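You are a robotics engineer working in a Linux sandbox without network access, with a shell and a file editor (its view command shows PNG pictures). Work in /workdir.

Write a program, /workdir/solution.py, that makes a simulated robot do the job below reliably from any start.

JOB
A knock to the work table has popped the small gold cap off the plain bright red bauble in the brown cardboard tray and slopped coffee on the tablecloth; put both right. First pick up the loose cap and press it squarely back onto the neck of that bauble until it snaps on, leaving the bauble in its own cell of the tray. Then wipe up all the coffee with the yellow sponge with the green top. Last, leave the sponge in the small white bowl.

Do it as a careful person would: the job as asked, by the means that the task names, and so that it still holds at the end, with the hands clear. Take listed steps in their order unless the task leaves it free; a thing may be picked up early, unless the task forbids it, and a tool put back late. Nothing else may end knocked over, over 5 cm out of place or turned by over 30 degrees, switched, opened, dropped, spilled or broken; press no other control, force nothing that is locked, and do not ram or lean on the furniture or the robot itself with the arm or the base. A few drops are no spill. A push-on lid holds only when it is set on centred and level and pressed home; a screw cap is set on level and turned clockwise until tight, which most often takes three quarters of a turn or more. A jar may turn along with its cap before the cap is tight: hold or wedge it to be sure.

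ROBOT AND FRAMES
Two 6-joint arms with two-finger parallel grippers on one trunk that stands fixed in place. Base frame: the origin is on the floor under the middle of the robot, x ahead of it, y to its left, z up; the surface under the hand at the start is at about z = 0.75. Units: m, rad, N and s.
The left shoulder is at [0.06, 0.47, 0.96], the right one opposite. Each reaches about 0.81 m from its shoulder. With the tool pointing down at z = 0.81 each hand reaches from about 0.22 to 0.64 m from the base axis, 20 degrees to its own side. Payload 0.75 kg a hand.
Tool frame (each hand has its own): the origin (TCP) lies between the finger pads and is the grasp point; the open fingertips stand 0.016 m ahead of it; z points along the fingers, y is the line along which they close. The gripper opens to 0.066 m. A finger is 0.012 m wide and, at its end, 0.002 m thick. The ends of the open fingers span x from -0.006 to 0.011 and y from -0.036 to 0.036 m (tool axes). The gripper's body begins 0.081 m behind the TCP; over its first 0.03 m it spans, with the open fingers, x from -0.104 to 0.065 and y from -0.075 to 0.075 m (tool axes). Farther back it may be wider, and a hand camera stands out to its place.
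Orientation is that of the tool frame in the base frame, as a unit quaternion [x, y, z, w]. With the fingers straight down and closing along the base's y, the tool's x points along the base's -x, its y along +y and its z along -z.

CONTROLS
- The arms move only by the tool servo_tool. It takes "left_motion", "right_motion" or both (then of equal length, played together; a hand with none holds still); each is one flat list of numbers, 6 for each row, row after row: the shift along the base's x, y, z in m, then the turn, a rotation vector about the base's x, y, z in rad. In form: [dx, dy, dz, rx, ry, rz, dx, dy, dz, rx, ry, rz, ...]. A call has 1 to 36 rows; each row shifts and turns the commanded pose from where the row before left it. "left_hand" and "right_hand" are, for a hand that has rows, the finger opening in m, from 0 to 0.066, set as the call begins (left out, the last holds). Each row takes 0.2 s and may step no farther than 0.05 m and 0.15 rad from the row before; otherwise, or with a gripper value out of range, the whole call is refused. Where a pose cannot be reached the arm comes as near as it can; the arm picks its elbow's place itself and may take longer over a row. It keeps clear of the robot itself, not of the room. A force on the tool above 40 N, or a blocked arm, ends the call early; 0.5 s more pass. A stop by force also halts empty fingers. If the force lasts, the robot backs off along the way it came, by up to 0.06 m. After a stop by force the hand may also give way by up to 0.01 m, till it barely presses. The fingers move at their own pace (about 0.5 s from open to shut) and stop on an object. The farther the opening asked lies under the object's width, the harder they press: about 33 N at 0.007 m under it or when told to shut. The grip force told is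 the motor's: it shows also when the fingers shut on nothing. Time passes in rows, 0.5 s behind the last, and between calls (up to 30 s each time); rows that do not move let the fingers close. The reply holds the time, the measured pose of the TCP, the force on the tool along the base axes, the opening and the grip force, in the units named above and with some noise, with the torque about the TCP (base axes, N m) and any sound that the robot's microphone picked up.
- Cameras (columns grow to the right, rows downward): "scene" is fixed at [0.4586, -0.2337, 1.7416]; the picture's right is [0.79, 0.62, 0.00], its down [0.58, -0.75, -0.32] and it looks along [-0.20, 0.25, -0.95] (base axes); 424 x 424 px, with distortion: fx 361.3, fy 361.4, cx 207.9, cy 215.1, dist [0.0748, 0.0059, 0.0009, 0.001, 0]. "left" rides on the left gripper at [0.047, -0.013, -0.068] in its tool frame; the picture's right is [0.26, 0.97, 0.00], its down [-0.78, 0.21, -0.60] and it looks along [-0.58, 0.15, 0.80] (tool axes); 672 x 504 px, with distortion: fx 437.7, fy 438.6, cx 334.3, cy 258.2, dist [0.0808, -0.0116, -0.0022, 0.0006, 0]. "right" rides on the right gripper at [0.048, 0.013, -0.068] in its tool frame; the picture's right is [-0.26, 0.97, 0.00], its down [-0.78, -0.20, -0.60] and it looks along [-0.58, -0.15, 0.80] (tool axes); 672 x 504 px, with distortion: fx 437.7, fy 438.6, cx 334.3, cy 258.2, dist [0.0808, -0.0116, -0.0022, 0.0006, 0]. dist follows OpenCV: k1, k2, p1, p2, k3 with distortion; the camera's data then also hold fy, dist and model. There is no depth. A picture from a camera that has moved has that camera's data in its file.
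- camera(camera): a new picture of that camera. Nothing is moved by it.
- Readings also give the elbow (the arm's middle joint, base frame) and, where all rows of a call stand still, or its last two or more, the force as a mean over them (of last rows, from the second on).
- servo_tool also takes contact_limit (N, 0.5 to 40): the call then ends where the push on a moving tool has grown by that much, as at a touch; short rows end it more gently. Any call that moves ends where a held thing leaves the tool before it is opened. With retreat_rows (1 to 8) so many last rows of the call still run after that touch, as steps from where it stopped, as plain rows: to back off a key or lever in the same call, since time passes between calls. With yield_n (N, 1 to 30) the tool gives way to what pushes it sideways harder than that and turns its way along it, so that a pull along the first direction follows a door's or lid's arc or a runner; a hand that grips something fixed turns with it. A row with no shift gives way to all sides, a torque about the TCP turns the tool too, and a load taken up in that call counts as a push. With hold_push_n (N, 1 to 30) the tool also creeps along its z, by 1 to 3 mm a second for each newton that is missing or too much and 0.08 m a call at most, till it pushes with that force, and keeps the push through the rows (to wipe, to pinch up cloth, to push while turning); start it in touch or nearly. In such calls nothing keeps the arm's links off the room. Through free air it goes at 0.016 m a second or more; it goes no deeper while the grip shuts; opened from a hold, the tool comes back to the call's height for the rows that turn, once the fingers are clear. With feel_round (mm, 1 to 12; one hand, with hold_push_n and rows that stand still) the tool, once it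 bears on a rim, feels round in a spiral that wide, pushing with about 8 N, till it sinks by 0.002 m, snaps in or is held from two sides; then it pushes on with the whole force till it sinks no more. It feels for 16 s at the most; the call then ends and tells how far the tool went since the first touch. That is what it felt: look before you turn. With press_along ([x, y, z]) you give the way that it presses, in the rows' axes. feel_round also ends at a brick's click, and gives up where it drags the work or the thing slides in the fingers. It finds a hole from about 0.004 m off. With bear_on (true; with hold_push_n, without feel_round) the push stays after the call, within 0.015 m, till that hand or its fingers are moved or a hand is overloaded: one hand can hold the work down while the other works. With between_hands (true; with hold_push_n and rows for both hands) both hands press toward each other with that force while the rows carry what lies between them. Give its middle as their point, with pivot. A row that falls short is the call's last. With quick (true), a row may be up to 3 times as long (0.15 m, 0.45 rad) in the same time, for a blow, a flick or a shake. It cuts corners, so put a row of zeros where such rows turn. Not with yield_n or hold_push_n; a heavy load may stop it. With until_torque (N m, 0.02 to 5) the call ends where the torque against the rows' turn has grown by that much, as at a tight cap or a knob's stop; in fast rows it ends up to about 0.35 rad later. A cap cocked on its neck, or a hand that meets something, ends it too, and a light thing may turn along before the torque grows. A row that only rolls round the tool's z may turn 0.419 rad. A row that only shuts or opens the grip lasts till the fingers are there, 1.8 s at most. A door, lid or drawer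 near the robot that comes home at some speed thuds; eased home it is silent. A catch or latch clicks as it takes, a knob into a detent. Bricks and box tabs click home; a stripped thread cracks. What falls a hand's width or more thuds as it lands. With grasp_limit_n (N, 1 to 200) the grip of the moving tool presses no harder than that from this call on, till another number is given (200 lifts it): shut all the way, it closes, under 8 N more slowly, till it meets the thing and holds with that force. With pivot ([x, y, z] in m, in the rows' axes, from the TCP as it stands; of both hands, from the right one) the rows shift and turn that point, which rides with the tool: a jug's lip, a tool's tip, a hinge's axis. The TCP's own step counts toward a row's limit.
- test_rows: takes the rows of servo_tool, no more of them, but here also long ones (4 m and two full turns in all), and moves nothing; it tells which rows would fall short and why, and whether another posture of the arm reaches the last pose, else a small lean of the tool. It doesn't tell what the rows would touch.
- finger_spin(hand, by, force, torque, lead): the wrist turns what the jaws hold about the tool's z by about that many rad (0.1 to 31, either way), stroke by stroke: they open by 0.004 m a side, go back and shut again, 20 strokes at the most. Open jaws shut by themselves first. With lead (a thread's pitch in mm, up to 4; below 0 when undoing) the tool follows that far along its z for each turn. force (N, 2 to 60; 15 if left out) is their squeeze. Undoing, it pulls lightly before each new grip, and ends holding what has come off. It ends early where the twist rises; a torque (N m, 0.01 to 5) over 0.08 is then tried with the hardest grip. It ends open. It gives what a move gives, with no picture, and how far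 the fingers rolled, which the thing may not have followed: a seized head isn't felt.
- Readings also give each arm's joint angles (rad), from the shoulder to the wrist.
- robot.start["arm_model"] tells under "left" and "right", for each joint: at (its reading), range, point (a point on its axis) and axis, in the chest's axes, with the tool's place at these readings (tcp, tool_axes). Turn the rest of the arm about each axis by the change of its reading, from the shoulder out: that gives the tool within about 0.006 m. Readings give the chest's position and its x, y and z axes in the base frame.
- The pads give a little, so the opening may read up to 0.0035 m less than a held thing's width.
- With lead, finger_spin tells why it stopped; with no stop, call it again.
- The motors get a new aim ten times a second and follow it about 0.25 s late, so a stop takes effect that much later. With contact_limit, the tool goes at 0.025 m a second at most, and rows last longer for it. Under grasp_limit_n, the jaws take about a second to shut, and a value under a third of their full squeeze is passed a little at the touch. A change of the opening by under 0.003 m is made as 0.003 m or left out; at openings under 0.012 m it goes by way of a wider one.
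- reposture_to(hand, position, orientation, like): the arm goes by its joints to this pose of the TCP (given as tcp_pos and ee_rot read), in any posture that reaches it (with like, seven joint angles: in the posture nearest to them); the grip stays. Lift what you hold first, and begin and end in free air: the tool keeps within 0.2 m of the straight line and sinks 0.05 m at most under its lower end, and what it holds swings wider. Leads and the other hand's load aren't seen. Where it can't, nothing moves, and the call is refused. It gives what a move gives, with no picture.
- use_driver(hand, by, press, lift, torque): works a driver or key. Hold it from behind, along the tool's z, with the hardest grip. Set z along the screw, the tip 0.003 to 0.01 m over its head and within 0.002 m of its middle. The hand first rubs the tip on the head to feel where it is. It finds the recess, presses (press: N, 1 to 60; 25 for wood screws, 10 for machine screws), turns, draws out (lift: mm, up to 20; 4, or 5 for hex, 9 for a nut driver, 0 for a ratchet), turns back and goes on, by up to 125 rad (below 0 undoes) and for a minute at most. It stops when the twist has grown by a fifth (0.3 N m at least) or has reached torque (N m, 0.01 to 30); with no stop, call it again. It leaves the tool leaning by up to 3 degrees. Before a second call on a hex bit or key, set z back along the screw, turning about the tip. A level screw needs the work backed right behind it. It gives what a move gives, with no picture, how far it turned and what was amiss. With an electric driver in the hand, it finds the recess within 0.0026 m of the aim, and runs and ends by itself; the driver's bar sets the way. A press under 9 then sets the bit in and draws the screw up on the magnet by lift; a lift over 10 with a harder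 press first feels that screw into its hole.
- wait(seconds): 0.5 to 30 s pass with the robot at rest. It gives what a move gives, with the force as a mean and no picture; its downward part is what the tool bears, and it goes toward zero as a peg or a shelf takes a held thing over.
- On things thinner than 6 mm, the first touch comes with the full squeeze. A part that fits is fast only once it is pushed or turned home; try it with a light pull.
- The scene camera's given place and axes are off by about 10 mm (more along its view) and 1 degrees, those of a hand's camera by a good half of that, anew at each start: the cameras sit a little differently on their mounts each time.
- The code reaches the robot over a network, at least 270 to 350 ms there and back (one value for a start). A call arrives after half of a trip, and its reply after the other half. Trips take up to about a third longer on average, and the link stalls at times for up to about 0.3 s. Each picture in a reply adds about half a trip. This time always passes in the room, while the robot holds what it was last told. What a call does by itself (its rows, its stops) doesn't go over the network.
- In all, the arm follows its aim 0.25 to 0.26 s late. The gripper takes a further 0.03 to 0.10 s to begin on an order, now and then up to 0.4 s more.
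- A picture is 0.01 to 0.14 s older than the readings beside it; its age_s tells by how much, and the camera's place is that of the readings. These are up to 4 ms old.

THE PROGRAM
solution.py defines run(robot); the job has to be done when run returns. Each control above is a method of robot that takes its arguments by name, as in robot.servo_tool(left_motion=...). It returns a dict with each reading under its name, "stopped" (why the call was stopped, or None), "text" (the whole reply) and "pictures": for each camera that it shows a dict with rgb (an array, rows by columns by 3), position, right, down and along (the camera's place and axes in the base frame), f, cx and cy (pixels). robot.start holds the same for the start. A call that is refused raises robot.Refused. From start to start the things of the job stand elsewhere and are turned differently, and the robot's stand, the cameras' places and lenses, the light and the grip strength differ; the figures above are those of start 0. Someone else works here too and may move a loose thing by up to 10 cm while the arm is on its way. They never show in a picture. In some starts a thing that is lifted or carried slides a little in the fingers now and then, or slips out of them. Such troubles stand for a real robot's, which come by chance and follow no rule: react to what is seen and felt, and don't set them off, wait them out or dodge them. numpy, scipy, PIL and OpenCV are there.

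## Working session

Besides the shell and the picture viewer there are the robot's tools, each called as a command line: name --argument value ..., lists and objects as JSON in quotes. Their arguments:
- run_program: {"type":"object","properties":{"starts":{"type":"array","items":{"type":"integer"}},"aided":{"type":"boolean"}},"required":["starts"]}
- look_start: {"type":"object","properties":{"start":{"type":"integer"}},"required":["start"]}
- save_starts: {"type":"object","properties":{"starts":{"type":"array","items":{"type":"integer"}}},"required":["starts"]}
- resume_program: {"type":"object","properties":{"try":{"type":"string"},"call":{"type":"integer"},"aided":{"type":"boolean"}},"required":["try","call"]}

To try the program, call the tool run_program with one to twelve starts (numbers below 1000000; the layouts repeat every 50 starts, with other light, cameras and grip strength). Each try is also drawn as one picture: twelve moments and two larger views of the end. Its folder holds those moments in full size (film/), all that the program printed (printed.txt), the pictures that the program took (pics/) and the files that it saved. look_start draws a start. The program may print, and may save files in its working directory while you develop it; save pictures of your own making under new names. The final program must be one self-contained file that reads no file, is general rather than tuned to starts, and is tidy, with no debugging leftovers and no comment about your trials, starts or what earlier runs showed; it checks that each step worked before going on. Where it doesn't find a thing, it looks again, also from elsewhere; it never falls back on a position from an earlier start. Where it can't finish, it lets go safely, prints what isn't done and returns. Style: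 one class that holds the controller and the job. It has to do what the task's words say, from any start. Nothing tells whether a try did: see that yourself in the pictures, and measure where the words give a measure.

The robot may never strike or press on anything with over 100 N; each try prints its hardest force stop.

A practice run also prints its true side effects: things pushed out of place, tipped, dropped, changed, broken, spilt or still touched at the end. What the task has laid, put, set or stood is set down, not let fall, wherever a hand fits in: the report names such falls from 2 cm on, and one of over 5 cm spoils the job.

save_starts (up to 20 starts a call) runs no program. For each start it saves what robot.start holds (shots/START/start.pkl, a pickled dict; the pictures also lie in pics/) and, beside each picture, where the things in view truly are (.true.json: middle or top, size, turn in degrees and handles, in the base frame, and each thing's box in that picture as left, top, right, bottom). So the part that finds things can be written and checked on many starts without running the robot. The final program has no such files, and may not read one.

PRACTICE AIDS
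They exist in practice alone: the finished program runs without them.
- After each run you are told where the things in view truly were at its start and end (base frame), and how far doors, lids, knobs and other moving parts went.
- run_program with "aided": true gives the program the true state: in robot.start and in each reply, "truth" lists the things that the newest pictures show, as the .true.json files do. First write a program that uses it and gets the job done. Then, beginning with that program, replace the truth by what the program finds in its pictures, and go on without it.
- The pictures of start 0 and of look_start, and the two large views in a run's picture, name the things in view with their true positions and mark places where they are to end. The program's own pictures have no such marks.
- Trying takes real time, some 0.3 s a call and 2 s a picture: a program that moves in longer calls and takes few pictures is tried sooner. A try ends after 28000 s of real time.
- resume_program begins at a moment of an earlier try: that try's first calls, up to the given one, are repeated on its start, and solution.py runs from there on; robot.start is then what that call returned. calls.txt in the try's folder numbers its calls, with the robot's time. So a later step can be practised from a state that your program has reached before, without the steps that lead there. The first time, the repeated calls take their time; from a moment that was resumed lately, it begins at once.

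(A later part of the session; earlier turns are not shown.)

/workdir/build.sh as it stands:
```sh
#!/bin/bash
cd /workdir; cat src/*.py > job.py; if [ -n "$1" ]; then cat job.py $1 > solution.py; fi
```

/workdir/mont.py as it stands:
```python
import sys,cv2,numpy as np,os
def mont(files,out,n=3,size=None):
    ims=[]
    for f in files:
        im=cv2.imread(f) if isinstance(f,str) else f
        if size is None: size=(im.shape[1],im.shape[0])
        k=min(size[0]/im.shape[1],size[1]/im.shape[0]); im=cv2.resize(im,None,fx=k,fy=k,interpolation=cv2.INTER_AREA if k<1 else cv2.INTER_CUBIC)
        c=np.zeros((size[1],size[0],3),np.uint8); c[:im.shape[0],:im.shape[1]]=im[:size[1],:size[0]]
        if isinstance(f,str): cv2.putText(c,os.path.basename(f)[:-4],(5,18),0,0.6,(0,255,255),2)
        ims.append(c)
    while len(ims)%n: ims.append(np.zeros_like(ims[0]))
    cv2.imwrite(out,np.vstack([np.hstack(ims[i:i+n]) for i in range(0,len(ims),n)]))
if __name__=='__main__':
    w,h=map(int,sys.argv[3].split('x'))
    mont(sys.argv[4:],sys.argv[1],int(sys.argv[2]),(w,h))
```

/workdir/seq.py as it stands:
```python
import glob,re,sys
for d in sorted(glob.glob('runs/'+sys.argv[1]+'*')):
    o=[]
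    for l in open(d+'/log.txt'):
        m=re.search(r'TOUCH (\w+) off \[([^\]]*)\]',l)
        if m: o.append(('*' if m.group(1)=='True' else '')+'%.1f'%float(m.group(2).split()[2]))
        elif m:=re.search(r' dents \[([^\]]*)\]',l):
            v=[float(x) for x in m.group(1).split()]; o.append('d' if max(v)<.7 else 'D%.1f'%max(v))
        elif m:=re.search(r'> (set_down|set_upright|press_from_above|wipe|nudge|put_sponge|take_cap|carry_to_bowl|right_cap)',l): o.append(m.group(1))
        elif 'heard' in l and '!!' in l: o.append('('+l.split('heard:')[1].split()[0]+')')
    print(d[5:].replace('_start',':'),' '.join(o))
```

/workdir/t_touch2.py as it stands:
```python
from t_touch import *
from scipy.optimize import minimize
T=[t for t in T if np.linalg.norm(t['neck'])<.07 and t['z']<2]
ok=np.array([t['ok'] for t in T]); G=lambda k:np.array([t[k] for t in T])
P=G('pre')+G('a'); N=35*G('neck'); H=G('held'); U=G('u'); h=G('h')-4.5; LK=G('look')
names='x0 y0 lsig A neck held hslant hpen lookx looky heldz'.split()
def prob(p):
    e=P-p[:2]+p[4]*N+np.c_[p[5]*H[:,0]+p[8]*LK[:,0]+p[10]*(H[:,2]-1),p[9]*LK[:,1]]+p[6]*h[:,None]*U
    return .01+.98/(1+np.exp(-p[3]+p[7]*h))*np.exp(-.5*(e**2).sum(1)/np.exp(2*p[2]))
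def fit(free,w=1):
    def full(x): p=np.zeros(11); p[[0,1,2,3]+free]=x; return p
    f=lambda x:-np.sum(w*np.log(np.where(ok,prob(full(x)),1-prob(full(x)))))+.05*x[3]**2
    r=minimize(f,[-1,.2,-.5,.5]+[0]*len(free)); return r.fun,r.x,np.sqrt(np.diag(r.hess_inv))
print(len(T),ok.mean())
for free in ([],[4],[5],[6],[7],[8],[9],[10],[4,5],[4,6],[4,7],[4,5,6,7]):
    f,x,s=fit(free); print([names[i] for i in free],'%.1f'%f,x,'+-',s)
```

```bash
cd /workdir && python - <<'E'
import re
s=open('src/00_head.py').read()
s=re.sub(r'AIMS = .*\n','AIMS = 0.0001 * np.array([(-11, 2, 0), (-11, 3, 0), (-7, 2, 0), (-11, 2, 0), (-15, 3, 0), (-11, 6, 0), (-11, -1, 0)])\n',s)
open('src/00_head.py','w').write(s)
E
ls runs/058_start320/pics/*left.png | xargs -n1 basename | tr '\n' ' '; python - <<'E'
import glob,cv2,numpy as np,json
from mont import mont
ims=[]
fs=sorted(glob.glob('/workdir/runs/058_start320/pics/*left.png'))
fs=[f for f in fs if 12<=int(f.split('/')[-1][:3])<=75]
for f in fs[::max(1,len(fs)//16)][:16]:
    im=cv2.imread(f)[70:250,270:450]; im=cv2.resize(im,(160,160)); cv2.putText(im,f.split('/')[-1][:3],(4,14),0,.5,(0,255,255),1); ims.append(im)
mont(ims,'/workdir/tmp/a.png',8,(160,160))
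E
```

```text
000_left.png 009_left.png 011_left.png 014_left.png 021_left.png 034_left.png 038_left.png 043_left.png 046_left.png 048_left.png 051_left.png 053_left.png 056_left.png 058_left.png 061_left.png 
```

View /workdir/tmp/a.png

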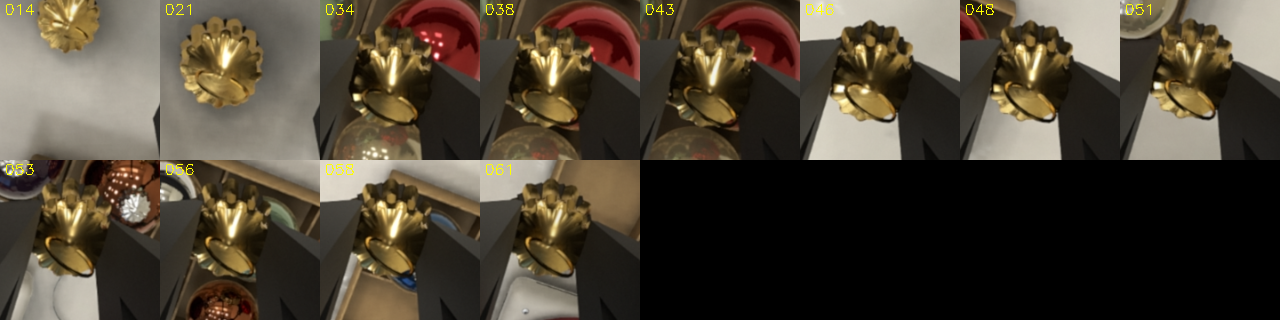

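```bash
cd /workdir && ./build.sh dev.py && awk 'length>120' job.py
```

```text
(no output)
```

run_program --starts '[332,333,334,335,336,337,338,339,340,341,342,343]'

```text
start 332: the program ran to its end; ended at 310 s after 137 calls; force stops 0; side effects: none; picture: runs/066_start332/film.png
truly, at the start (base frame, m): plain bauble middle [0.374, 0.278, 0.786], turned -90.0 degrees; sponge middle [0.273, -0.125, 0.766]; weighing bowl middle [0.442, -0.259, 0.774], turned 3.0 degrees; bauble cap middle [0.374, 0.206, 0.823], turned -90.0 degrees; bauble cap middle [0.374, 0.134, 0.823], turned -90.0 degrees; bauble cap middle [0.446, 0.206, 0.823], turned -90.0 degrees; bauble cap middle [0.446, 0.134, 0.823], turned -90.0 degrees; bauble cap middle [0.446, 0.278, 0.823], turned -90.0 degrees; plain bauble middle [0.374, 0.206, 0.786], turned -90.0 degrees; bauble cap middle [0.374, 0.062, 0.823], turned -90.0 degrees; plain bauble middle [0.374, 0.134, 0.786], turned -90.0 degrees; plain bauble middle [0.446, 0.206, 0.786], turned -90.0 degrees; plain bauble middle [0.446, 0.134, 0.786], turned -90.0 degrees; plain bauble middle [0.446, 0.278, 0.786], turned -90.0 degrees; bauble tray middle [0.41, 0.17, 0.764], turned -90.0 degrees; plain bauble middle [0.374, 0.062, 0.786], turned -90.0 degrees
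truly, at the end (base frame, m): plain bauble middle [0.375, 0.28, 0.786], turned -95.0 degrees; sponge middle [0.454, -0.253, 0.8]; weighing bowl middle [0.442, -0.259, 0.774], turned 3.0 degrees; bauble cap middle [0.366, 0.281, 0.822], turned -95.0 degrees; bauble cap middle [0.446, 0.278, 0.823], turned -90.0 degrees; bauble cap middle [0.374, 0.206, 0.823], turned -90.0 degrees; plain bauble middle [0.446, 0.278, 0.786], turned -90.0 degrees; rubber stamp middle [0.54, -0.39, 0.789], turned -90.0 degrees; plain bauble middle [0.374, 0.206, 0.786], turned -90.0 degrees; white print blank middle [0.545, 0.46, 0.751], turned -90.0 degrees; gift card middle [0.545, -0.51, 0.75], turned -90.0 degrees; bauble cap middle [0.446, 0.206, 0.823], turned -90.0 degrees; cash box key middle [0.52, -0.723, 0.79], turned to 0.0 degrees (shut 0.0, open 90.0); plain bauble middle [0.446, 0.206, 0.786], turned -90.0 degrees; engraver switch middle [0.634, 0.287, 0.95], slid to 0.0 (shut 0.0, open 0.014)
truly, parts that move: kitchen scale tare button slides from 0 (shut) to 2 (open) mm: -0 at the start, -0 to -0 on the way, -0 at the end; turntable switch slides from 0 (shut) to 14 (open) mm: 0 at the start, 0 to 0 on the way, 0 at the end; engraver switch slides from 0 (shut) to 14 (open) mm: 0 at the start, 0 to 0 on the way, 0 at the end; turntable plate turns from 0 (shut) to 360 (open) degrees: 0 at the start, 0 to 0 on the way, 0 at the end; cash box lid turns from 0 (shut) to 105 (open) degrees: -0 at the start, -0 to -0 on the way, -0 at the end; cash box key turns from 0 (shut) to 90 (open) degrees: 0 at the start, 0 to 0 on the way, 0 at the end
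Done: cap on, coffee wiped up, sponge in the bowl.

start 333: the program ran to its end; ended at 335 s after 159 calls; force stops 0; side effects: none; picture: runs/066_start333/film.png
truly, at the start (base frame, m): plain bauble middle [0.374, 0.328, 0.786], turned -90.0 degrees; sponge middle [0.317, -0.2, 0.766]; weighing bowl middle [0.474, -0.233, 0.774], turned 89.0 degrees; bauble cap middle [0.374, 0.184, 0.823], turned -90.0 degrees; bauble cap middle [0.374, 0.256, 0.823], turned -90.0 degrees; bauble cap middle [0.446, 0.184, 0.823], turned -90.0 degrees; bauble cap middle [0.374, 0.112, 0.823], turned -90.0 degrees; bauble cap middle [0.446, 0.256, 0.823], turned -90.0 degrees; plain bauble middle [0.374, 0.184, 0.786], turned -90.0 degrees; plain bauble middle [0.374, 0.256, 0.786], turned -90.0 degrees; plain bauble middle [0.446, 0.184, 0.786], turned -90.0 degrees; plain bauble middle [0.374, 0.112, 0.786], turned -90.0 degrees; bauble cap middle [0.446, 0.328, 0.823], turned -90.0 degrees; plain bauble middle [0.446, 0.256, 0.786], turned -90.0 degrees; bauble tray middle [0.41, 0.22, 0.764], turned -90.0 degrees; plain bauble middle [0.446, 0.328, 0.786], turned -90.0 degrees
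truly, at the end (base frame, m): plain bauble middle [0.375, 0.329, 0.786], turned -85.0 degrees; sponge middle [0.488, -0.228, 0.8]; weighing bowl middle [0.474, -0.233, 0.774], turned 89.0 degrees; bauble cap middle [0.369, 0.329, 0.823], turned -87.0 degrees; bauble cap middle [0.446, 0.328, 0.823], turned -90.0 degrees; bauble cap middle [0.374, 0.256, 0.823], turned -90.0 degrees; plain bauble middle [0.446, 0.328, 0.786], turned -90.0 degrees; plain bauble middle [0.374, 0.256, 0.786], turned -90.0 degrees; bauble cap middle [0.446, 0.256, 0.823], turned -90.0 degrees; plain bauble middle [0.446, 0.256, 0.786], turned -90.0 degrees; bauble cap middle [0.374, 0.184, 0.823], turned -90.0 degrees; white print blank middle [0.545, 0.51, 0.751], turned -90.0 degrees; cash box key middle [0.52, -0.673, 0.79], turned to 0.0 degrees (shut 0.0, open 90.0); gift card middle [0.545, -0.46, 0.75], turned -90.0 degrees; rubber stamp middle [0.54, -0.34, 0.789], turned -90.0 degrees; plain bauble middle [0.374, 0.184, 0.786], turned -90.0 degrees
truly, parts that move: kitchen scale tare button slides from 0 (shut) to 2 (open) mm: -0 at the start, -0 to -0 on the way, -0 at the end; turntable switch slides from 0 (shut) to 14 (open) mm: 0 at the start, 0 to 0 on the way, 0 at the end; turntable plate turns from 0 (shut) to 360 (open) degrees: 0 at the start, 0 to 0 on the way, 0 at the end; cash box lid turns from 0 (shut) to 105 (open) degrees: -0 at the start, -0 to -0 on the way, -0 at the end; cash box key turns from 0 (shut) to 90 (open) degrees: 0 at the start, 0 to 0 on the way, 0 at the end
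Done: cap on, coffee wiped up, sponge in the bowl.

start 334: the program ran to its end; ended at 261 s after 120 calls; force stops 0; side effects: none; picture: runs/066_start334/film.png
truly, at the start (base frame, m): plain bauble middle [0.374, 0.278, 0.786], turned -90.0 degrees; sponge middle [0.284, -0.365, 0.766]; weighing bowl middle [0.459, -0.317, 0.774], turned -86.0 degrees; bauble cap middle [0.374, 0.062, 0.823], turned -90.0 degrees; bauble cap middle [0.374, 0.134, 0.823], turned -90.0 degrees; bauble cap middle [0.446, 0.134, 0.823], turned -90.0 degrees; bauble cap middle [0.374, 0.206, 0.823], turned -90.0 degrees; plain bauble middle [0.374, 0.062, 0.786], turned -90.0 degrees; plain bauble middle [0.374, 0.134, 0.786], turned -90.0 degrees; bauble cap middle [0.446, 0.206, 0.823], turned -90.0 degrees; plain bauble middle [0.446, 0.134, 0.786], turned -90.0 degrees; plain bauble middle [0.374, 0.206, 0.786], turned -90.0 degrees; bauble cap middle [0.29, 0.02, 0.759], turned -90.0 degrees; plain bauble middle [0.446, 0.206, 0.786], turned -90.0 degrees; bauble tray middle [0.41, 0.17, 0.764], turned -90.0 degrees; bauble cap middle [0.446, 0.278, 0.823], turned -90.0 degrees
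truly, at the end (base frame, m): plain bauble middle [0.372, 0.279, 0.786], turned -90.0 degrees; sponge middle [0.472, -0.31, 0.8]; weighing bowl middle [0.459, -0.317, 0.774], turned -86.0 degrees; bauble cap middle [0.371, 0.279, 0.823], turned -91.0 degrees; bauble cap middle [0.446, 0.278, 0.823], turned -90.0 degrees; bauble cap middle [0.374, 0.206, 0.823], turned -90.0 degrees; plain bauble middle [0.446, 0.278, 0.786], turned -90.0 degrees; rubber stamp middle [0.54, -0.39, 0.789], turned -90.0 degrees; white print blank middle [0.545, 0.46, 0.751], turned -90.0 degrees; plain bauble middle [0.374, 0.206, 0.786], turned -90.0 degrees; gift card middle [0.545, -0.51, 0.75], turned -90.0 degrees; bauble cap middle [0.446, 0.206, 0.823], turned -90.0 degrees; plain bauble middle [0.446, 0.206, 0.786], turned -90.0 degrees
truly, parts that move: kitchen scale tare button slides from 0 (shut) to 2 (open) mm: -0 at the start, -0 to -0 on the way, -0 at the end; turntable switch slides from 0 (shut) to 14 (open) mm: 0 at the start, 0 to 0 on the way, 0 at the end; turntable plate turns from 0 (shut) to 360 (open) degrees: 0 at the start, 0 to 0 on the way, 0 at the end; cash box lid turns from 0 (shut) to 105 (open) degrees: -0 at the start, -0 to -0 on the way, -0 at the end
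Done: cap on, coffee wiped up, sponge in the bowl.

start 335: the program ran to its end; ended at 288 s after 133 calls; force stops 0; side effects: none; picture: runs/066_start335/film.png
truly, at the start (base frame, m): plain bauble middle [0.374, 0.278, 0.786], turned -90.0 degrees; sponge middle [0.331, -0.382, 0.766]; weighing bowl middle [0.473, -0.296, 0.774], turned -90.0 degrees; bauble cap middle [0.374, 0.062, 0.823], turned -90.0 degrees; bauble cap middle [0.374, 0.134, 0.823], turned -90.0 degrees; bauble cap middle [0.374, 0.206, 0.823], turned -90.0 degrees; plain bauble middle [0.374, 0.062, 0.786], turned -90.0 degrees; plain bauble middle [0.374, 0.134, 0.786], turned -90.0 degrees; bauble cap middle [0.446, 0.134, 0.823], turned -90.0 degrees; bauble cap middle [0.29, 0.02, 0.759], turned -90.0 degrees; plain bauble middle [0.374, 0.206, 0.786], turned -90.0 degrees; bauble cap middle [0.446, 0.206, 0.823], turned -90.0 degrees; plain bauble middle [0.446, 0.134, 0.786], turned -90.0 degrees; bauble tray middle [0.41, 0.17, 0.764], turned -90.0 degrees; plain bauble middle [0.446, 0.206, 0.786], turned -90.0 degrees; bauble cap middle [0.446, 0.278, 0.823], turned -90.0 degrees
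truly, at the end (base frame, m): plain bauble middle [0.374, 0.278, 0.786], turned -90.0 degrees; sponge middle [0.486, -0.291, 0.8]; weighing bowl middle [0.472, -0.296, 0.774], turned -89.0 degrees; bauble cap middle [0.375, 0.278, 0.823], turned -84.0 degrees; bauble cap middle [0.446, 0.278, 0.823], turned -90.0 degrees; bauble cap middle [0.374, 0.206, 0.823], turned -90.0 degrees; plain bauble middle [0.446, 0.278, 0.786], turned -90.0 degrees; heat press switch middle [0.534, 0.577, 0.771], slid to 0.0 (shut 0.0, open 0.014); rubber stamp middle [0.54, -0.39, 0.789], turned -90.0 degrees; white print blank middle [0.545, 0.46, 0.751], turned -90.0 degrees; plain bauble middle [0.374, 0.206, 0.786], turned -90.0 degrees; gift card middle [0.545, -0.51, 0.75], turned -90.0 degrees; bauble cap middle [0.446, 0.206, 0.823], turned -90.0 degrees; plain bauble middle [0.446, 0.206, 0.786], turned -90.0 degrees
truly, parts that move: heat press switch slides from 0 (shut) to 14 (open) mm: 0 at the start, 0 to 0 on the way, 0 at the end; kitchen scale tare button slides from 0 (shut) to 2 (open) mm: -0 at the start, -0 to -0 on the way, -0 at the end; turntable switch slides from 0 (shut) to 14 (open) mm: 0 at the start, 0 to 0 on the way, 0 at the end; turntable plate turns from 0 (shut) to 360 (open) degrees: 0 at the start, 0 to 0 on the way, 0 at the end; cash box lid turns from 0 (shut) to 105 (open) degrees: -0 at the start, -0 to -0 on the way, -0 at the end
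Done: cap on, coffee wiped up, sponge in the bowl.

start 336: the program ran to its end; ended at 333 s after 150 calls; force stops 0; side effects: none; picture: runs/066_start336/film.png
truly, at the start (base frame, m): plain bauble middle [0.324, 0.278, 0.786], turned -90.0 degrees; sponge middle [0.254, -0.352, 0.766]; weighing bowl middle [0.393, -0.268, 0.774], turned -142.0 degrees; bauble cap middle [0.324, 0.134, 0.823], turned -90.0 degrees; bauble cap middle [0.396, 0.134, 0.823], turned -90.0 degrees; bauble cap middle [0.324, 0.206, 0.823], turned -90.0 degrees; bauble cap middle [0.324, 0.062, 0.823], turned -90.0 degrees; bauble cap middle [0.396, 0.206, 0.823], turned -90.0 degrees; plain bauble middle [0.324, 0.134, 0.786], turned -90.0 degrees; plain bauble middle [0.396, 0.134, 0.786], turned -90.0 degrees; plain bauble middle [0.324, 0.206, 0.786], turned -90.0 degrees; bauble cap middle [0.396, 0.278, 0.823], turned -90.0 degrees; plain bauble middle [0.324, 0.062, 0.786], turned -90.0 degrees; plain bauble middle [0.396, 0.206, 0.786], turned -90.0 degrees; bauble tray middle [0.36, 0.17, 0.764], turned -90.0 degrees; kitchen scale tare button middle [0.489, -0.155, 0.769], slid to -0.0 (shut 0.0, open 0.002)
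truly, at the end (base frame, m): plain bauble middle [0.324, 0.278, 0.786], turned -90.0 degrees; sponge middle [0.406, -0.262, 0.801]; weighing bowl middle [0.393, -0.268, 0.774], turned -142.0 degrees; bauble cap middle [0.323, 0.279, 0.823], turned -90.0 degrees; bauble cap middle [0.396, 0.278, 0.823], turned -90.0 degrees; heat press switch middle [0.484, 0.577, 0.771], slid to 0.0 (shut 0.0, open 0.014); rubber stamp middle [0.49, -0.39, 0.789], turned -90.0 degrees; plain bauble middle [0.396, 0.278, 0.786], turned -90.0 degrees; bauble cap middle [0.324, 0.206, 0.823], turned -90.0 degrees; gift card middle [0.495, -0.51, 0.75], turned -90.0 degrees; white print blank middle [0.495, 0.46, 0.751], turned -90.0 degrees; bauble cap middle [0.396, 0.206, 0.823], turned -90.0 degrees; plain bauble middle [0.324, 0.206, 0.786], turned -90.0 degrees; plain bauble middle [0.396, 0.206, 0.786], turned -90.0 degrees; coin middle [0.565, -0.53, 0.751], turned -90.0 degrees; cash box lid middle [0.549, -0.725, 0.826], turned to -0.0 degrees (shut 0.0, open 105.0)
truly, parts that move: kitchen scale tare button slides from 0 (shut) to 2 (open) mm: -0 at the start, -0 to -0 on the way, -0 at the end; heat press switch slides from 0 (shut) to 14 (open) mm: 0 at the start, 0 to 0 on the way, 0 at the end; engraver switch slides from 0 (shut) to 14 (open) mm: 0 at the start, 0 to 0 on the way, 0 at the end; heat press lid turns from 0 (shut) to 65 (open) degrees: 65 at the start, 65 to 65 on the way, 65 at the end; turntable switch slides from 0 (shut) to 14 (open) mm: 0 at the start, 0 to 0 on the way, 0 at the end; turntable plate turns from 0 (shut) to 360 (open) degrees: 0 at the start, 0 to 0 on the way, 0 at the end; cash box lid turns from 0 (shut) to 105 (open) degrees: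 -0 at the start, -0 to -0 on the way, -0 at the end
Done: cap on, coffee wiped up, sponge in the bowl.

start 337: the program ran to its end; ended at 254 s after 114 calls; force stops 0; side effects: none; picture: runs/066_start337/film.png
truly, at the start (base frame, m): plain bauble middle [0.324, 0.278, 0.786], turned -90.0 degrees; sponge middle [0.28, -0.212, 0.766]; weighing bowl middle [0.316, -0.322, 0.774], turned 2.0 degrees; bauble cap middle [0.324, 0.134, 0.823], turned -90.0 degrees; bauble cap middle [0.324, 0.206, 0.823], turned -90.0 degrees; bauble cap middle [0.396, 0.134, 0.823], turned -90.0 degrees; bauble cap middle [0.324, 0.062, 0.823], turned -90.0 degrees; bauble cap middle [0.396, 0.206, 0.823], turned -90.0 degrees; plain bauble middle [0.324, 0.134, 0.786], turned -90.0 degrees; plain bauble middle [0.324, 0.206, 0.786], turned -90.0 degrees; plain bauble middle [0.396, 0.134, 0.786], turned -90.0 degrees; plain bauble middle [0.324, 0.062, 0.786], turned -90.0 degrees; bauble cap middle [0.396, 0.278, 0.823], turned -90.0 degrees; kitchen scale tare button middle [0.489, -0.155, 0.769], slid to -0.0 (shut 0.0, open 0.002); plain bauble middle [0.396, 0.206, 0.786], turned -90.0 degrees; bauble tray middle [0.36, 0.17, 0.764], turned -90.0 degrees
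truly, at the end (base frame, m): plain bauble middle [0.324, 0.279, 0.786], turned -90.0 degrees; sponge middle [0.33, -0.318, 0.804]; weighing bowl middle [0.316, -0.322, 0.774], turned 2.0 degrees; bauble cap middle [0.323, 0.279, 0.823], turned -90.0 degrees; bauble cap middle [0.396, 0.278, 0.823], turned -90.0 degrees; heat press switch middle [0.484, 0.577, 0.771], slid to 0.0 (shut 0.0, open 0.014); plain bauble middle [0.396, 0.278, 0.786], turned -90.0 degrees; rubber stamp middle [0.49, -0.39, 0.789], turned -90.0 degrees; bauble cap middle [0.324, 0.206, 0.823], turned -90.0 degrees; white print blank middle [0.495, 0.46, 0.751], turned -90.0 degrees; gift card middle [0.495, -0.51, 0.75], turned -90.0 degrees; bauble cap middle [0.396, 0.206, 0.823], turned -90.0 degrees; cash box key middle [0.47, -0.723, 0.79], turned to 0.0 degrees (shut 0.0, open 90.0); plain bauble middle [0.324, 0.206, 0.786], turned -90.0 degrees; engraver switch middle [0.584, 0.287, 0.95], slid to 0.0 (shut 0.0, open 0.014); start key middle [0.63, 0.34, 0.987], slid to -0.0 (shut 0.0, open 0.002)
truly, parts that move: kitchen scale tare button slides from 0 (shut) to 2 (open) mm: -0 at the start, -0 to -0 on the way, -0 at the end; turntable switch slides from 0 (shut) to 14 (open) mm: 0 at the start, 0 to 0 on the way, 0 at the end; engraver switch slides from 0 (shut) to 14 (open) mm: 0 at the start, 0 to 0 on the way, 0 at the end; start key slides from 0 (shut) to 2 (open) mm: -0 at the start, -0 to -0 on the way, -0 at the end; cash box lid turns from 0 (shut) to 105 (open) degrees: -0 at the start, -0 to -0 on the way, -0 at the end; heat press lid turns from 0 (shut) to 65 (open) degrees: 65 at the start, 65 to 65 on the way, 65 at the end; heat press switch slides from 0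 (shut) to 14 (open) mm: 0 at the start, 0 to 0 on the way, 0 at the end; turntable plate turns from 0 (shut) to 360 (open) degrees: 0 at the start, 0 to 0 on the way, 0 at the end
Done: cap on, coffee wiped up, sponge in the bowl.

start 338: the program ran to its end; ended at 259 s after 113 calls; force stops 0; side effects: none; picture: runs/066_start338/film.png
truly, at the start (base frame, m): plain bauble middle [0.374, 0.278, 0.786], turned -90.0 degrees; sponge middle [0.3, -0.349, 0.766]; weighing bowl middle [0.442, -0.301, 0.774], turned 99.0 degrees; bauble cap middle [0.374, 0.134, 0.823], turned -90.0 degrees; bauble cap middle [0.374, 0.062, 0.823], turned -90.0 degrees; bauble cap middle [0.374, 0.206, 0.823], turned -90.0 degrees; bauble cap middle [0.446, 0.134, 0.823], turned -90.0 degrees; plain bauble middle [0.374, 0.134, 0.786], turned -90.0 degrees; bauble cap middle [0.446, 0.206, 0.823], turned -90.0 degrees; kitchen scale tare button middle [0.539, -0.155, 0.769], slid to -0.0 (shut 0.0, open 0.002); plain bauble middle [0.374, 0.062, 0.786], turned -90.0 degrees; plain bauble middle [0.374, 0.206, 0.786], turned -90.0 degrees; plain bauble middle [0.446, 0.134, 0.786], turned -90.0 degrees; plain bauble middle [0.446, 0.206, 0.786], turned -90.0 degrees; bauble cap middle [0.446, 0.278, 0.823], turned -90.0 degrees; bauble tray middle [0.41, 0.17, 0.764], turned -90.0 degrees
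truly, at the end (base frame, m): plain bauble middle [0.373, 0.278, 0.786], turned -90.0 degrees; sponge middle [0.454, -0.296, 0.8]; weighing bowl middle [0.442, -0.301, 0.774], turned 99.0 degrees; bauble cap middle [0.372, 0.279, 0.823], turned -90.0 degrees; bauble cap middle [0.446, 0.278, 0.823], turned -90.0 degrees; bauble cap middle [0.374, 0.206, 0.823], turned -90.0 degrees; plain bauble middle [0.446, 0.278, 0.786], turned -90.0 degrees; rubber stamp middle [0.54, -0.39, 0.789], turned -90.0 degrees; plain bauble middle [0.374, 0.206, 0.786], turned -90.0 degrees; gift card middle [0.545, -0.51, 0.75], turned -90.0 degrees; bauble cap middle [0.446, 0.206, 0.823], turned -90.0 degrees; cash box key middle [0.52, -0.723, 0.79], turned to 0.0 degrees (shut 0.0, open 90.0); plain bauble middle [0.446, 0.206, 0.786], turned -90.0 degrees
truly, parts that move: kitchen scale tare button slides from 0 (shut) to 2 (open) mm: -0 at the start, -0 to -0 on the way, -0 at the end; turntable switch slides from 0 (shut) to 14 (open) mm: 0 at the start, 0 to 0 on the way, 0 at the end; turntable plate turns from 0 (shut) to 360 (open) degrees: 0 at the start, 0 to 0 on the way, 0 at the end; cash box lid turns from 0 (shut) to 105 (open) degrees: -0 at the start, -0 to -0 on the way, -0 at the end; cash box key turns from 0 (shut) to 90 (open) degrees: 0 at the start, 0 to 0 on the way, 0 at the end
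Done: cap on, coffee wiped up, sponge in the bowl.

start 339: the program ran to its end; ended at 250 s after 115 calls; force stops 0; side effects: none; picture: runs/066_start339/film.png
truly, at the start (base frame, m): plain bauble middle [0.374, 0.278, 0.786], turned -90.0 degrees; sponge middle [0.277, -0.375, 0.766]; weighing bowl middle [0.437, -0.38, 0.774], turned -128.0 degrees; bauble cap middle [0.374, 0.062, 0.823], turned -90.0 degrees; bauble cap middle [0.374, 0.134, 0.823], turned -90.0 degrees; bauble cap middle [0.446, 0.134, 0.823], turned -90.0 degrees; plain bauble middle [0.374, 0.062, 0.786], turned -90.0 degrees; plain bauble middle [0.374, 0.134, 0.786], turned -90.0 degrees; bauble cap middle [0.374, 0.206, 0.823], turned -90.0 degrees; plain bauble middle [0.446, 0.134, 0.786], turned -90.0 degrees; bauble cap middle [0.446, 0.206, 0.823], turned -90.0 degrees; plain bauble middle [0.374, 0.206, 0.786], turned -90.0 degrees; bauble cap middle [0.29, 0.02, 0.759], turned -90.0 degrees; bauble tray middle [0.41, 0.17, 0.764], turned -90.0 degrees; plain bauble middle [0.446, 0.206, 0.786], turned -90.0 degrees; bauble cap middle [0.446, 0.278, 0.823], turned -90.0 degrees
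truly, at the end (base frame, m): plain bauble middle [0.375, 0.278, 0.786], turned -90.0 degrees; sponge middle [0.449, -0.375, 0.801]; weighing bowl middle [0.437, -0.38, 0.774], turned -128.0 degrees; bauble cap middle [0.376, 0.279, 0.823], turned -91.0 degrees; bauble cap middle [0.446, 0.278, 0.823], turned -90.0 degrees; bauble cap middle [0.374, 0.206, 0.823], turned -90.0 degrees; plain bauble middle [0.446, 0.278, 0.786], turned -90.0 degrees; rubber stamp middle [0.54, -0.39, 0.789], turned -90.0 degrees; plain bauble middle [0.374, 0.206, 0.786], turned -90.0 degrees; white print blank middle [0.545, 0.46, 0.751], turned -90.0 degrees; gift card middle [0.545, -0.51, 0.75], turned -90.0 degrees; bauble cap middle [0.446, 0.206, 0.823], turned -90.0 degrees; cash box key middle [0.52, -0.723, 0.79], turned to 0.0 degrees (shut 0.0, open 90.0); plain bauble middle [0.446, 0.206, 0.786], turned -90.0 degrees
truly, parts that move: kitchen scale tare button slides from 0 (shut) to 2 (open) mm: -0 at the start, -0 to -0 on the way, -0 at the end; cash box key turns from 0 (shut) to 90 (open) degrees: 0 at the start, 0 to 0 on the way, 0 at the end; turntable switch slides from 0 (shut) to 14 (open) mm: 0 at the start, 0 to 0 on the way, 0 at the end; turntable plate turns from 0 (shut) to 360 (open) degrees: 0 at the start, 0 to 0 on the way, 0 at the end; cash box lid turns from 0 (shut) to 105 (open) degrees: -0 at the start, -0 to -0 on the way, -0 at the end
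Done: cap on, coffee wiped up, sponge in the bowl.

start 340: the program ran to its end; ended at 262 s after 112 calls; force stops 0; side effects: none; picture: runs/066_start340/film.png
truly, at the start (base frame, m): plain bauble middle [0.324, 0.328, 0.786], turned -90.0 degrees; sponge middle [0.329, -0.324, 0.766]; weighing bowl middle [0.367, -0.184, 0.774], turned -122.0 degrees; bauble cap middle [0.324, 0.184, 0.823], turned -90.0 degrees; bauble cap middle [0.324, 0.112, 0.823], turned -90.0 degrees; bauble cap middle [0.324, 0.256, 0.823], turned -90.0 degrees; bauble cap middle [0.396, 0.184, 0.823], turned -90.0 degrees; bauble cap middle [0.396, 0.256, 0.823], turned -90.0 degrees; plain bauble middle [0.324, 0.184, 0.786], turned -90.0 degrees; plain bauble middle [0.324, 0.112, 0.786], turned -90.0 degrees; plain bauble middle [0.324, 0.256, 0.786], turned -90.0 degrees; plain bauble middle [0.396, 0.184, 0.786], turned -90.0 degrees; bauble cap middle [0.396, 0.328, 0.823], turned -90.0 degrees; plain bauble middle [0.396, 0.256, 0.786], turned -90.0 degrees; bauble tray middle [0.36, 0.22, 0.764], turned -90.0 degrees; plain bauble middle [0.396, 0.328, 0.786], turned -90.0 degrees
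truly, at the end (base frame, m): plain bauble middle [0.324, 0.328, 0.786], turned -90.0 degrees; sponge middle [0.377, -0.174, 0.8]; weighing bowl middle [0.367, -0.184, 0.774], turned -122.0 degrees; bauble cap middle [0.324, 0.327, 0.823], turned -90.0 degrees; bauble cap middle [0.396, 0.328, 0.823], turned -90.0 degrees; bauble cap middle [0.324, 0.256, 0.823], turned -90.0 degrees; plain bauble middle [0.396, 0.328, 0.786], turned -90.0 degrees; bauble cap middle [0.396, 0.256, 0.823], turned -90.0 degrees; plain bauble middle [0.324, 0.256, 0.786], turned -90.0 degrees; engraver switch middle [0.584, 0.337, 0.95], slid to 0.0 (shut 0.0, open 0.014); white print blank middle [0.495, 0.51, 0.751], turned -90.0 degrees; cash box key middle [0.47, -0.673, 0.79], turned to 0.0 degrees (shut 0.0, open 90.0); plain bauble middle [0.396, 0.256, 0.786], turned -90.0 degrees; gift card middle [0.495, -0.46, 0.75], turned -90.0 degrees; rubber stamp middle [0.49, -0.34, 0.789], turned -90.0 degrees; bauble cap middle [0.324, 0.184, 0.823], turned -90.0 degrees
truly, parts that move: kitchen scale tare button slides from 0 (shut) to 2 (open) mm: -0 at the start, -0 to -0 on the way, -0 at the end; engraver switch slides from 0 (shut) to 14 (open) mm: 0 at the start, 0 to 0 on the way, 0 at the end; cash box key turns from 0 (shut) to 90 (open) degrees: 0 at the start, 0 to 0 on the way, 0 at the end; cash box lid turns from 0 (shut) to 105 (open) degrees: -0 at the start, -0 to -0 on the way, -0 at the end; turntable switch slides from 0 (shut) to 14 (open) mm: 0 at the start, 0 to 0 on the way, 0 at the end; turntable plate turns from 0 (shut) to 360 (open) degrees: 0 at the start, 0 to 0 on the way, 0 at the end
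Done: cap on, coffee wiped up, sponge in the bowl.

start 341: the program ran to its end; ended at 295 s after 132 calls; force stops 0; side effects: none; picture: runs/066_start341/film.png
truly, at the start (base frame, m): plain bauble middle [0.424, 0.278, 0.786], turned -90.0 degrees; sponge middle [0.332, -0.201, 0.766]; weighing bowl middle [0.489, -0.249, 0.774], turned 91.0 degrees; bauble cap middle [0.424, 0.134, 0.823], turned -90.0 degrees; bauble cap middle [0.424, 0.206, 0.823], turned -90.0 degrees; bauble cap middle [0.424, 0.062, 0.823], turned -90.0 degrees; plain bauble middle [0.424, 0.134, 0.786], turned -90.0 degrees; bauble cap middle [0.496, 0.134, 0.823], turned -90.0 degrees; plain bauble middle [0.424, 0.206, 0.786], turned -90.0 degrees; plain bauble middle [0.424, 0.062, 0.786], turned -90.0 degrees; bauble cap middle [0.496, 0.206, 0.823], turned -90.0 degrees; plain bauble middle [0.496, 0.134, 0.786], turned -90.0 degrees; bauble cap middle [0.34, 0.02, 0.759], turned -90.0 degrees; bauble cap middle [0.496, 0.278, 0.823], turned -90.0 degrees; bauble tray middle [0.46, 0.17, 0.764], turned -90.0 degrees; plain bauble middle [0.496, 0.206, 0.786], turned -90.0 degrees
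truly, at the end (base frame, m): plain bauble middle [0.424, 0.278, 0.786], turned -90.0 degrees; sponge middle [0.471, -0.316, 0.8]; weighing bowl middle [0.457, -0.322, 0.774], turned 90.0 degrees; bauble cap middle [0.424, 0.278, 0.823], turned -90.0 degrees; bauble cap middle [0.496, 0.278, 0.823], turned -90.0 degrees; bauble cap middle [0.424, 0.206, 0.823], turned -90.0 degrees; plain bauble middle [0.496, 0.278, 0.786], turned -90.0 degrees; plain bauble middle [0.424, 0.206, 0.786], turned -90.0 degrees; rubber stamp middle [0.59, -0.39, 0.789], turned -90.0 degrees
truly, parts that move: heat press switch slides from 0 (shut) to 14 (open) mm: 0 at the start, 0 to 0 on the way, 0 at the end; turntable switch slides from 0 (shut) to 14 (open) mm: 0 at the start, 0 to 0 on the way, 0 at the end; kitchen scale tare button slides from 0 (shut) to 2 (open) mm: -0 at the start, -0 to -0 on the way, -0 at the end; turntable plate turns from 0 (shut) to 360 (open) degrees: 0 at the start, 0 to 0 on the way, 0 at the end; cash box lid turns from 0 (shut) to 105 (open) degrees: -0 at the start, -0 to -0 on the way, -0 at the end
Done: cap on, coffee wiped up, sponge in the bowl.

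start 342: the program ran to its end; ended at 266 s after 114 calls; force stops 0; side effects: none; picture: runs/066_start342/film.png
truly, at the start (base frame, m): plain bauble middle [0.424, 0.328, 0.786], turned -90.0 degrees; sponge middle [0.323, -0.081, 0.766]; weighing bowl middle [0.445, -0.225, 0.774], turned -163.0 degrees; bauble cap middle [0.424, 0.112, 0.823], turned -90.0 degrees; bauble cap middle [0.424, 0.184, 0.823], turned -90.0 degrees; bauble cap middle [0.424, 0.256, 0.823], turned -90.0 degrees; bauble cap middle [0.34, 0.07, 0.759], turned -90.0 degrees; plain bauble middle [0.424, 0.112, 0.786], turned -90.0 degrees; plain bauble middle [0.424, 0.184, 0.786], turned -90.0 degrees; bauble cap middle [0.496, 0.184, 0.823], turned -90.0 degrees; plain bauble middle [0.424, 0.256, 0.786], turned -90.0 degrees; bauble cap middle [0.496, 0.256, 0.823], turned -90.0 degrees; plain bauble middle [0.496, 0.184, 0.786], turned -90.0 degrees; kitchen scale tare button middle [0.589, -0.105, 0.769], slid to -0.0 (shut 0.0, open 0.002); bauble cap middle [0.496, 0.328, 0.823], turned -90.0 degrees; plain bauble middle [0.496, 0.256, 0.786], turned -90.0 degrees
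truly, at the end (base frame, m): plain bauble middle [0.425, 0.328, 0.786], turned -90.0 degrees; sponge middle [0.454, -0.215, 0.801]; weighing bowl middle [0.445, -0.225, 0.774], turned -163.0 degrees; bauble cap middle [0.425, 0.328, 0.823], turned -111.0 degrees; bauble cap middle [0.496, 0.328, 0.823], turned -90.0 degrees; bauble cap middle [0.424, 0.256, 0.823], turned -90.0 degrees; plain bauble middle [0.496, 0.328, 0.786], turned -90.0 degrees; plain bauble middle [0.424, 0.256, 0.786], turned -90.0 degrees; bauble cap middle [0.496, 0.256, 0.823], turned -90.0 degrees; bauble cap middle [0.424, 0.184, 0.823], turned -90.0 degrees; plain bauble middle [0.496, 0.256, 0.786], turned -90.0 degrees; cash box key middle [0.57, -0.673, 0.79], turned to 0.0 degrees (shut 0.0, open 90.0)
truly, parts that move: kitchen scale tare button slides from 0 (shut) to 2 (open) mm: -0 at the start, -0 to -0 on the way, -0 at the end; turntable switch slides from 0 (shut) to 14 (open) mm: 0 at the start, 0 to 0 on the way, 0 at the end; turntable plate turns from 0 (shut) to 360 (open) degrees: 0 at the start, 0 to 0 on the way, 0 at the end; cash box key turns from 0 (shut) to 90 (open) degrees: 0 at the start, 0 to 0 on the way, 0 at the end
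Done: cap on, coffee wiped up, sponge in the bowl.

start 343: the program ran to its end; ended at 252 s after 113 calls; force stops 0; side effects: none; picture: runs/066_start343/film.png
truly, at the start (base frame, m): plain bauble middle [0.424, 0.328, 0.786], turned -90.0 degrees; sponge middle [0.375, -0.331, 0.766]; weighing bowl middle [0.496, -0.267, 0.774], turned 90.0 degrees; bauble cap middle [0.424, 0.184, 0.823], turned -90.0 degrees; bauble cap middle [0.424, 0.112, 0.823], turned -90.0 degrees; bauble cap middle [0.424, 0.256, 0.823], turned -90.0 degrees; plain bauble middle [0.424, 0.184, 0.786], turned -90.0 degrees; plain bauble middle [0.424, 0.112, 0.786], turned -90.0 degrees; bauble cap middle [0.496, 0.184, 0.823], turned -90.0 degrees; plain bauble middle [0.424, 0.256, 0.786], turned -90.0 degrees; bauble cap middle [0.34, 0.07, 0.759], turned -90.0 degrees; bauble cap middle [0.496, 0.256, 0.823], turned -90.0 degrees; plain bauble middle [0.496, 0.184, 0.786], turned -90.0 degrees; bauble tray middle [0.46, 0.22, 0.764], turned -90.0 degrees; plain bauble middle [0.496, 0.256, 0.786], turned -90.0 degrees; bauble cap middle [0.496, 0.328, 0.823], turned -90.0 degrees
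truly, at the end (base frame, m): plain bauble middle [0.422, 0.328, 0.786], turned -91.0 degrees; sponge middle [0.508, -0.26, 0.8]; weighing bowl middle [0.496, -0.267, 0.774], turned 90.0 degrees; bauble cap middle [0.42, 0.327, 0.823], turned -95.0 degrees; bauble cap middle [0.496, 0.328, 0.823], turned -90.0 degrees; bauble cap middle [0.424, 0.256, 0.823], turned -90.0 degrees; plain bauble middle [0.496, 0.328, 0.786], turned -90.0 degrees; plain bauble middle [0.424, 0.256, 0.786], turned -90.0 degrees; bauble cap middle [0.496, 0.256, 0.823], turned -90.0 degrees; bauble cap middle [0.424, 0.184, 0.823], turned -90.0 degrees; plain bauble middle [0.496, 0.256, 0.786], turned -90.0 degrees; cash box key middle [0.57, -0.673, 0.79], turned to 0.0 degrees (shut 0.0, open 90.0); plain bauble middle [0.424, 0.184, 0.786], turned -90.0 degrees
truly, parts that move: kitchen scale tare button slides from 0 (shut) to 2 (open) mm: -0 at the start, -0 to -0 on the way, -0 at the end; turntable switch slides from 0 (shut) to 14 (open) mm: 0 at the start, 0 to 0 on the way, 0 at the end; turntable plate turns from 0 (shut) to 360 (open) degrees: 0 at the start, 0 to 0 on the way, 0 at the end; cash box key turns from 0 (shut) to 90 (open) degrees: 0 at the start, 0 to 0 on the way, 0 at the end; cash box lid turns from 0 (shut) to 105 (open) degrees: -0 at the start, -0 to -0 on the way, -0 at the end
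Done: cap on, coffee wiped up, sponge in the bowl.
```

```bash
cd /workdir && ls && ls src && wc -l src/* && cat build.sh && python seq.py 066 | head -80
```

```text
an1.py
an2.py
an3.py
an4.py
an5.py
an6.py
base.py
build.sh
dev.py
devall.py
devbase.py
devcap.py
devprobe.py
devres.py
devres2.py
devrun.py
devsp.py
devtouch.py
devx.py
final_v1.py
final_v2.py
fing1.py
fing2.py
geo.py
job.py
kin.py
lg.sh
main.py
mont.py
over.py
pics
runs
seq.py
sheet.py
sheet2.py
shots
solution.py
src
src_v2
start0
t1.py
t10.py
t11.py
t12.py
t13.py
t14.py
t15.py
t16.py
t17.py
t18.py
t19.py
t2.py
t20.py
t21.py
t22.py
t23.py
t24.py
t25.py
t26.py
t27.py
t28.py
t29.py
t3.py
t30.py
t31.py
t4.py
t5.py
t6.py
t7.py
t8.py
t9.py
t_cof.py
t_cof2.py
t_dnew.py
t_dnew2.py
t_dset.py
t_dview.py
t_filled.py
t_lean.py
t_loop.py
t_near.py
t_neck.py
t_neck2.py
t_put.py
t_reach.py
t_str.py
t_touch.py
t_touch2.py
t_vis.py
tab.py
tmp
vw.py
00_head.py
05_init.py
10_geom.py
15_arm.py
20_calib.py
25_plan.py
30_close.py
32_held.py
34_sponge_fit.py
38_seek.py
40_cap.py
50_sponge.py
   59 src/00_head.py
   48 src/05_init.py
   88 src/10_geom.py
  194 src/15_arm.py
  130 src/20_calib.py
  148 src/25_plan.py
  150 src/30_close.py
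   44 src/32_held.py
   67 src/34_sponge_fit.py
   86 src/38_seek.py
  225 src/40_cap.py
  330 src/50_sponge.py
 1569 total
#!/bin/bash
cd /workdir; cat src/*.py > job.py; if [ -n "$1" ]; then cat job.py $1 > solution.py; fi
066:332 take_cap 0.1 0.1 *-4.4 (snap) d d wipe carry_to_bowl put_sponge
066:333 take_cap -0.2 *-3.8 press_from_above (snap) D2.9 D3.2 d d wipe carry_to_bowl put_sponge
066:334 take_cap *-3.3 (snap) D7.6 d d wipe carry_to_bowl put_sponge
066:335 take_cap *-3.0 press_from_above (snap) d d wipe carry_to_bowl put_sponge
066:336 take_cap -0.4 -0.6 *-3.7 (snap) D7.3 d d wipe carry_to_bowl put_sponge
066:337 take_cap *-2.7 (snap) d d wipe carry_to_bowl put_sponge
066:338 take_cap *-2.8 (snap) d d wipe carry_to_bowl put_sponge
066:339 take_cap *-3.5 (snap) d d wipe carry_to_bowl put_sponge
066:340 take_cap *-2.8 (snap) d d wipe carry_to_bowl put_sponge
066:341 take_cap *-3.3 (snap) d d wipe carry_to_bowl put_sponge
066:342 take_cap *-2.9 (snap) d d wipe carry_to_bowl put_sponge
066:343 take_cap *-3.2 (snap) d d wipe carry_to_bowl put_sponge
```

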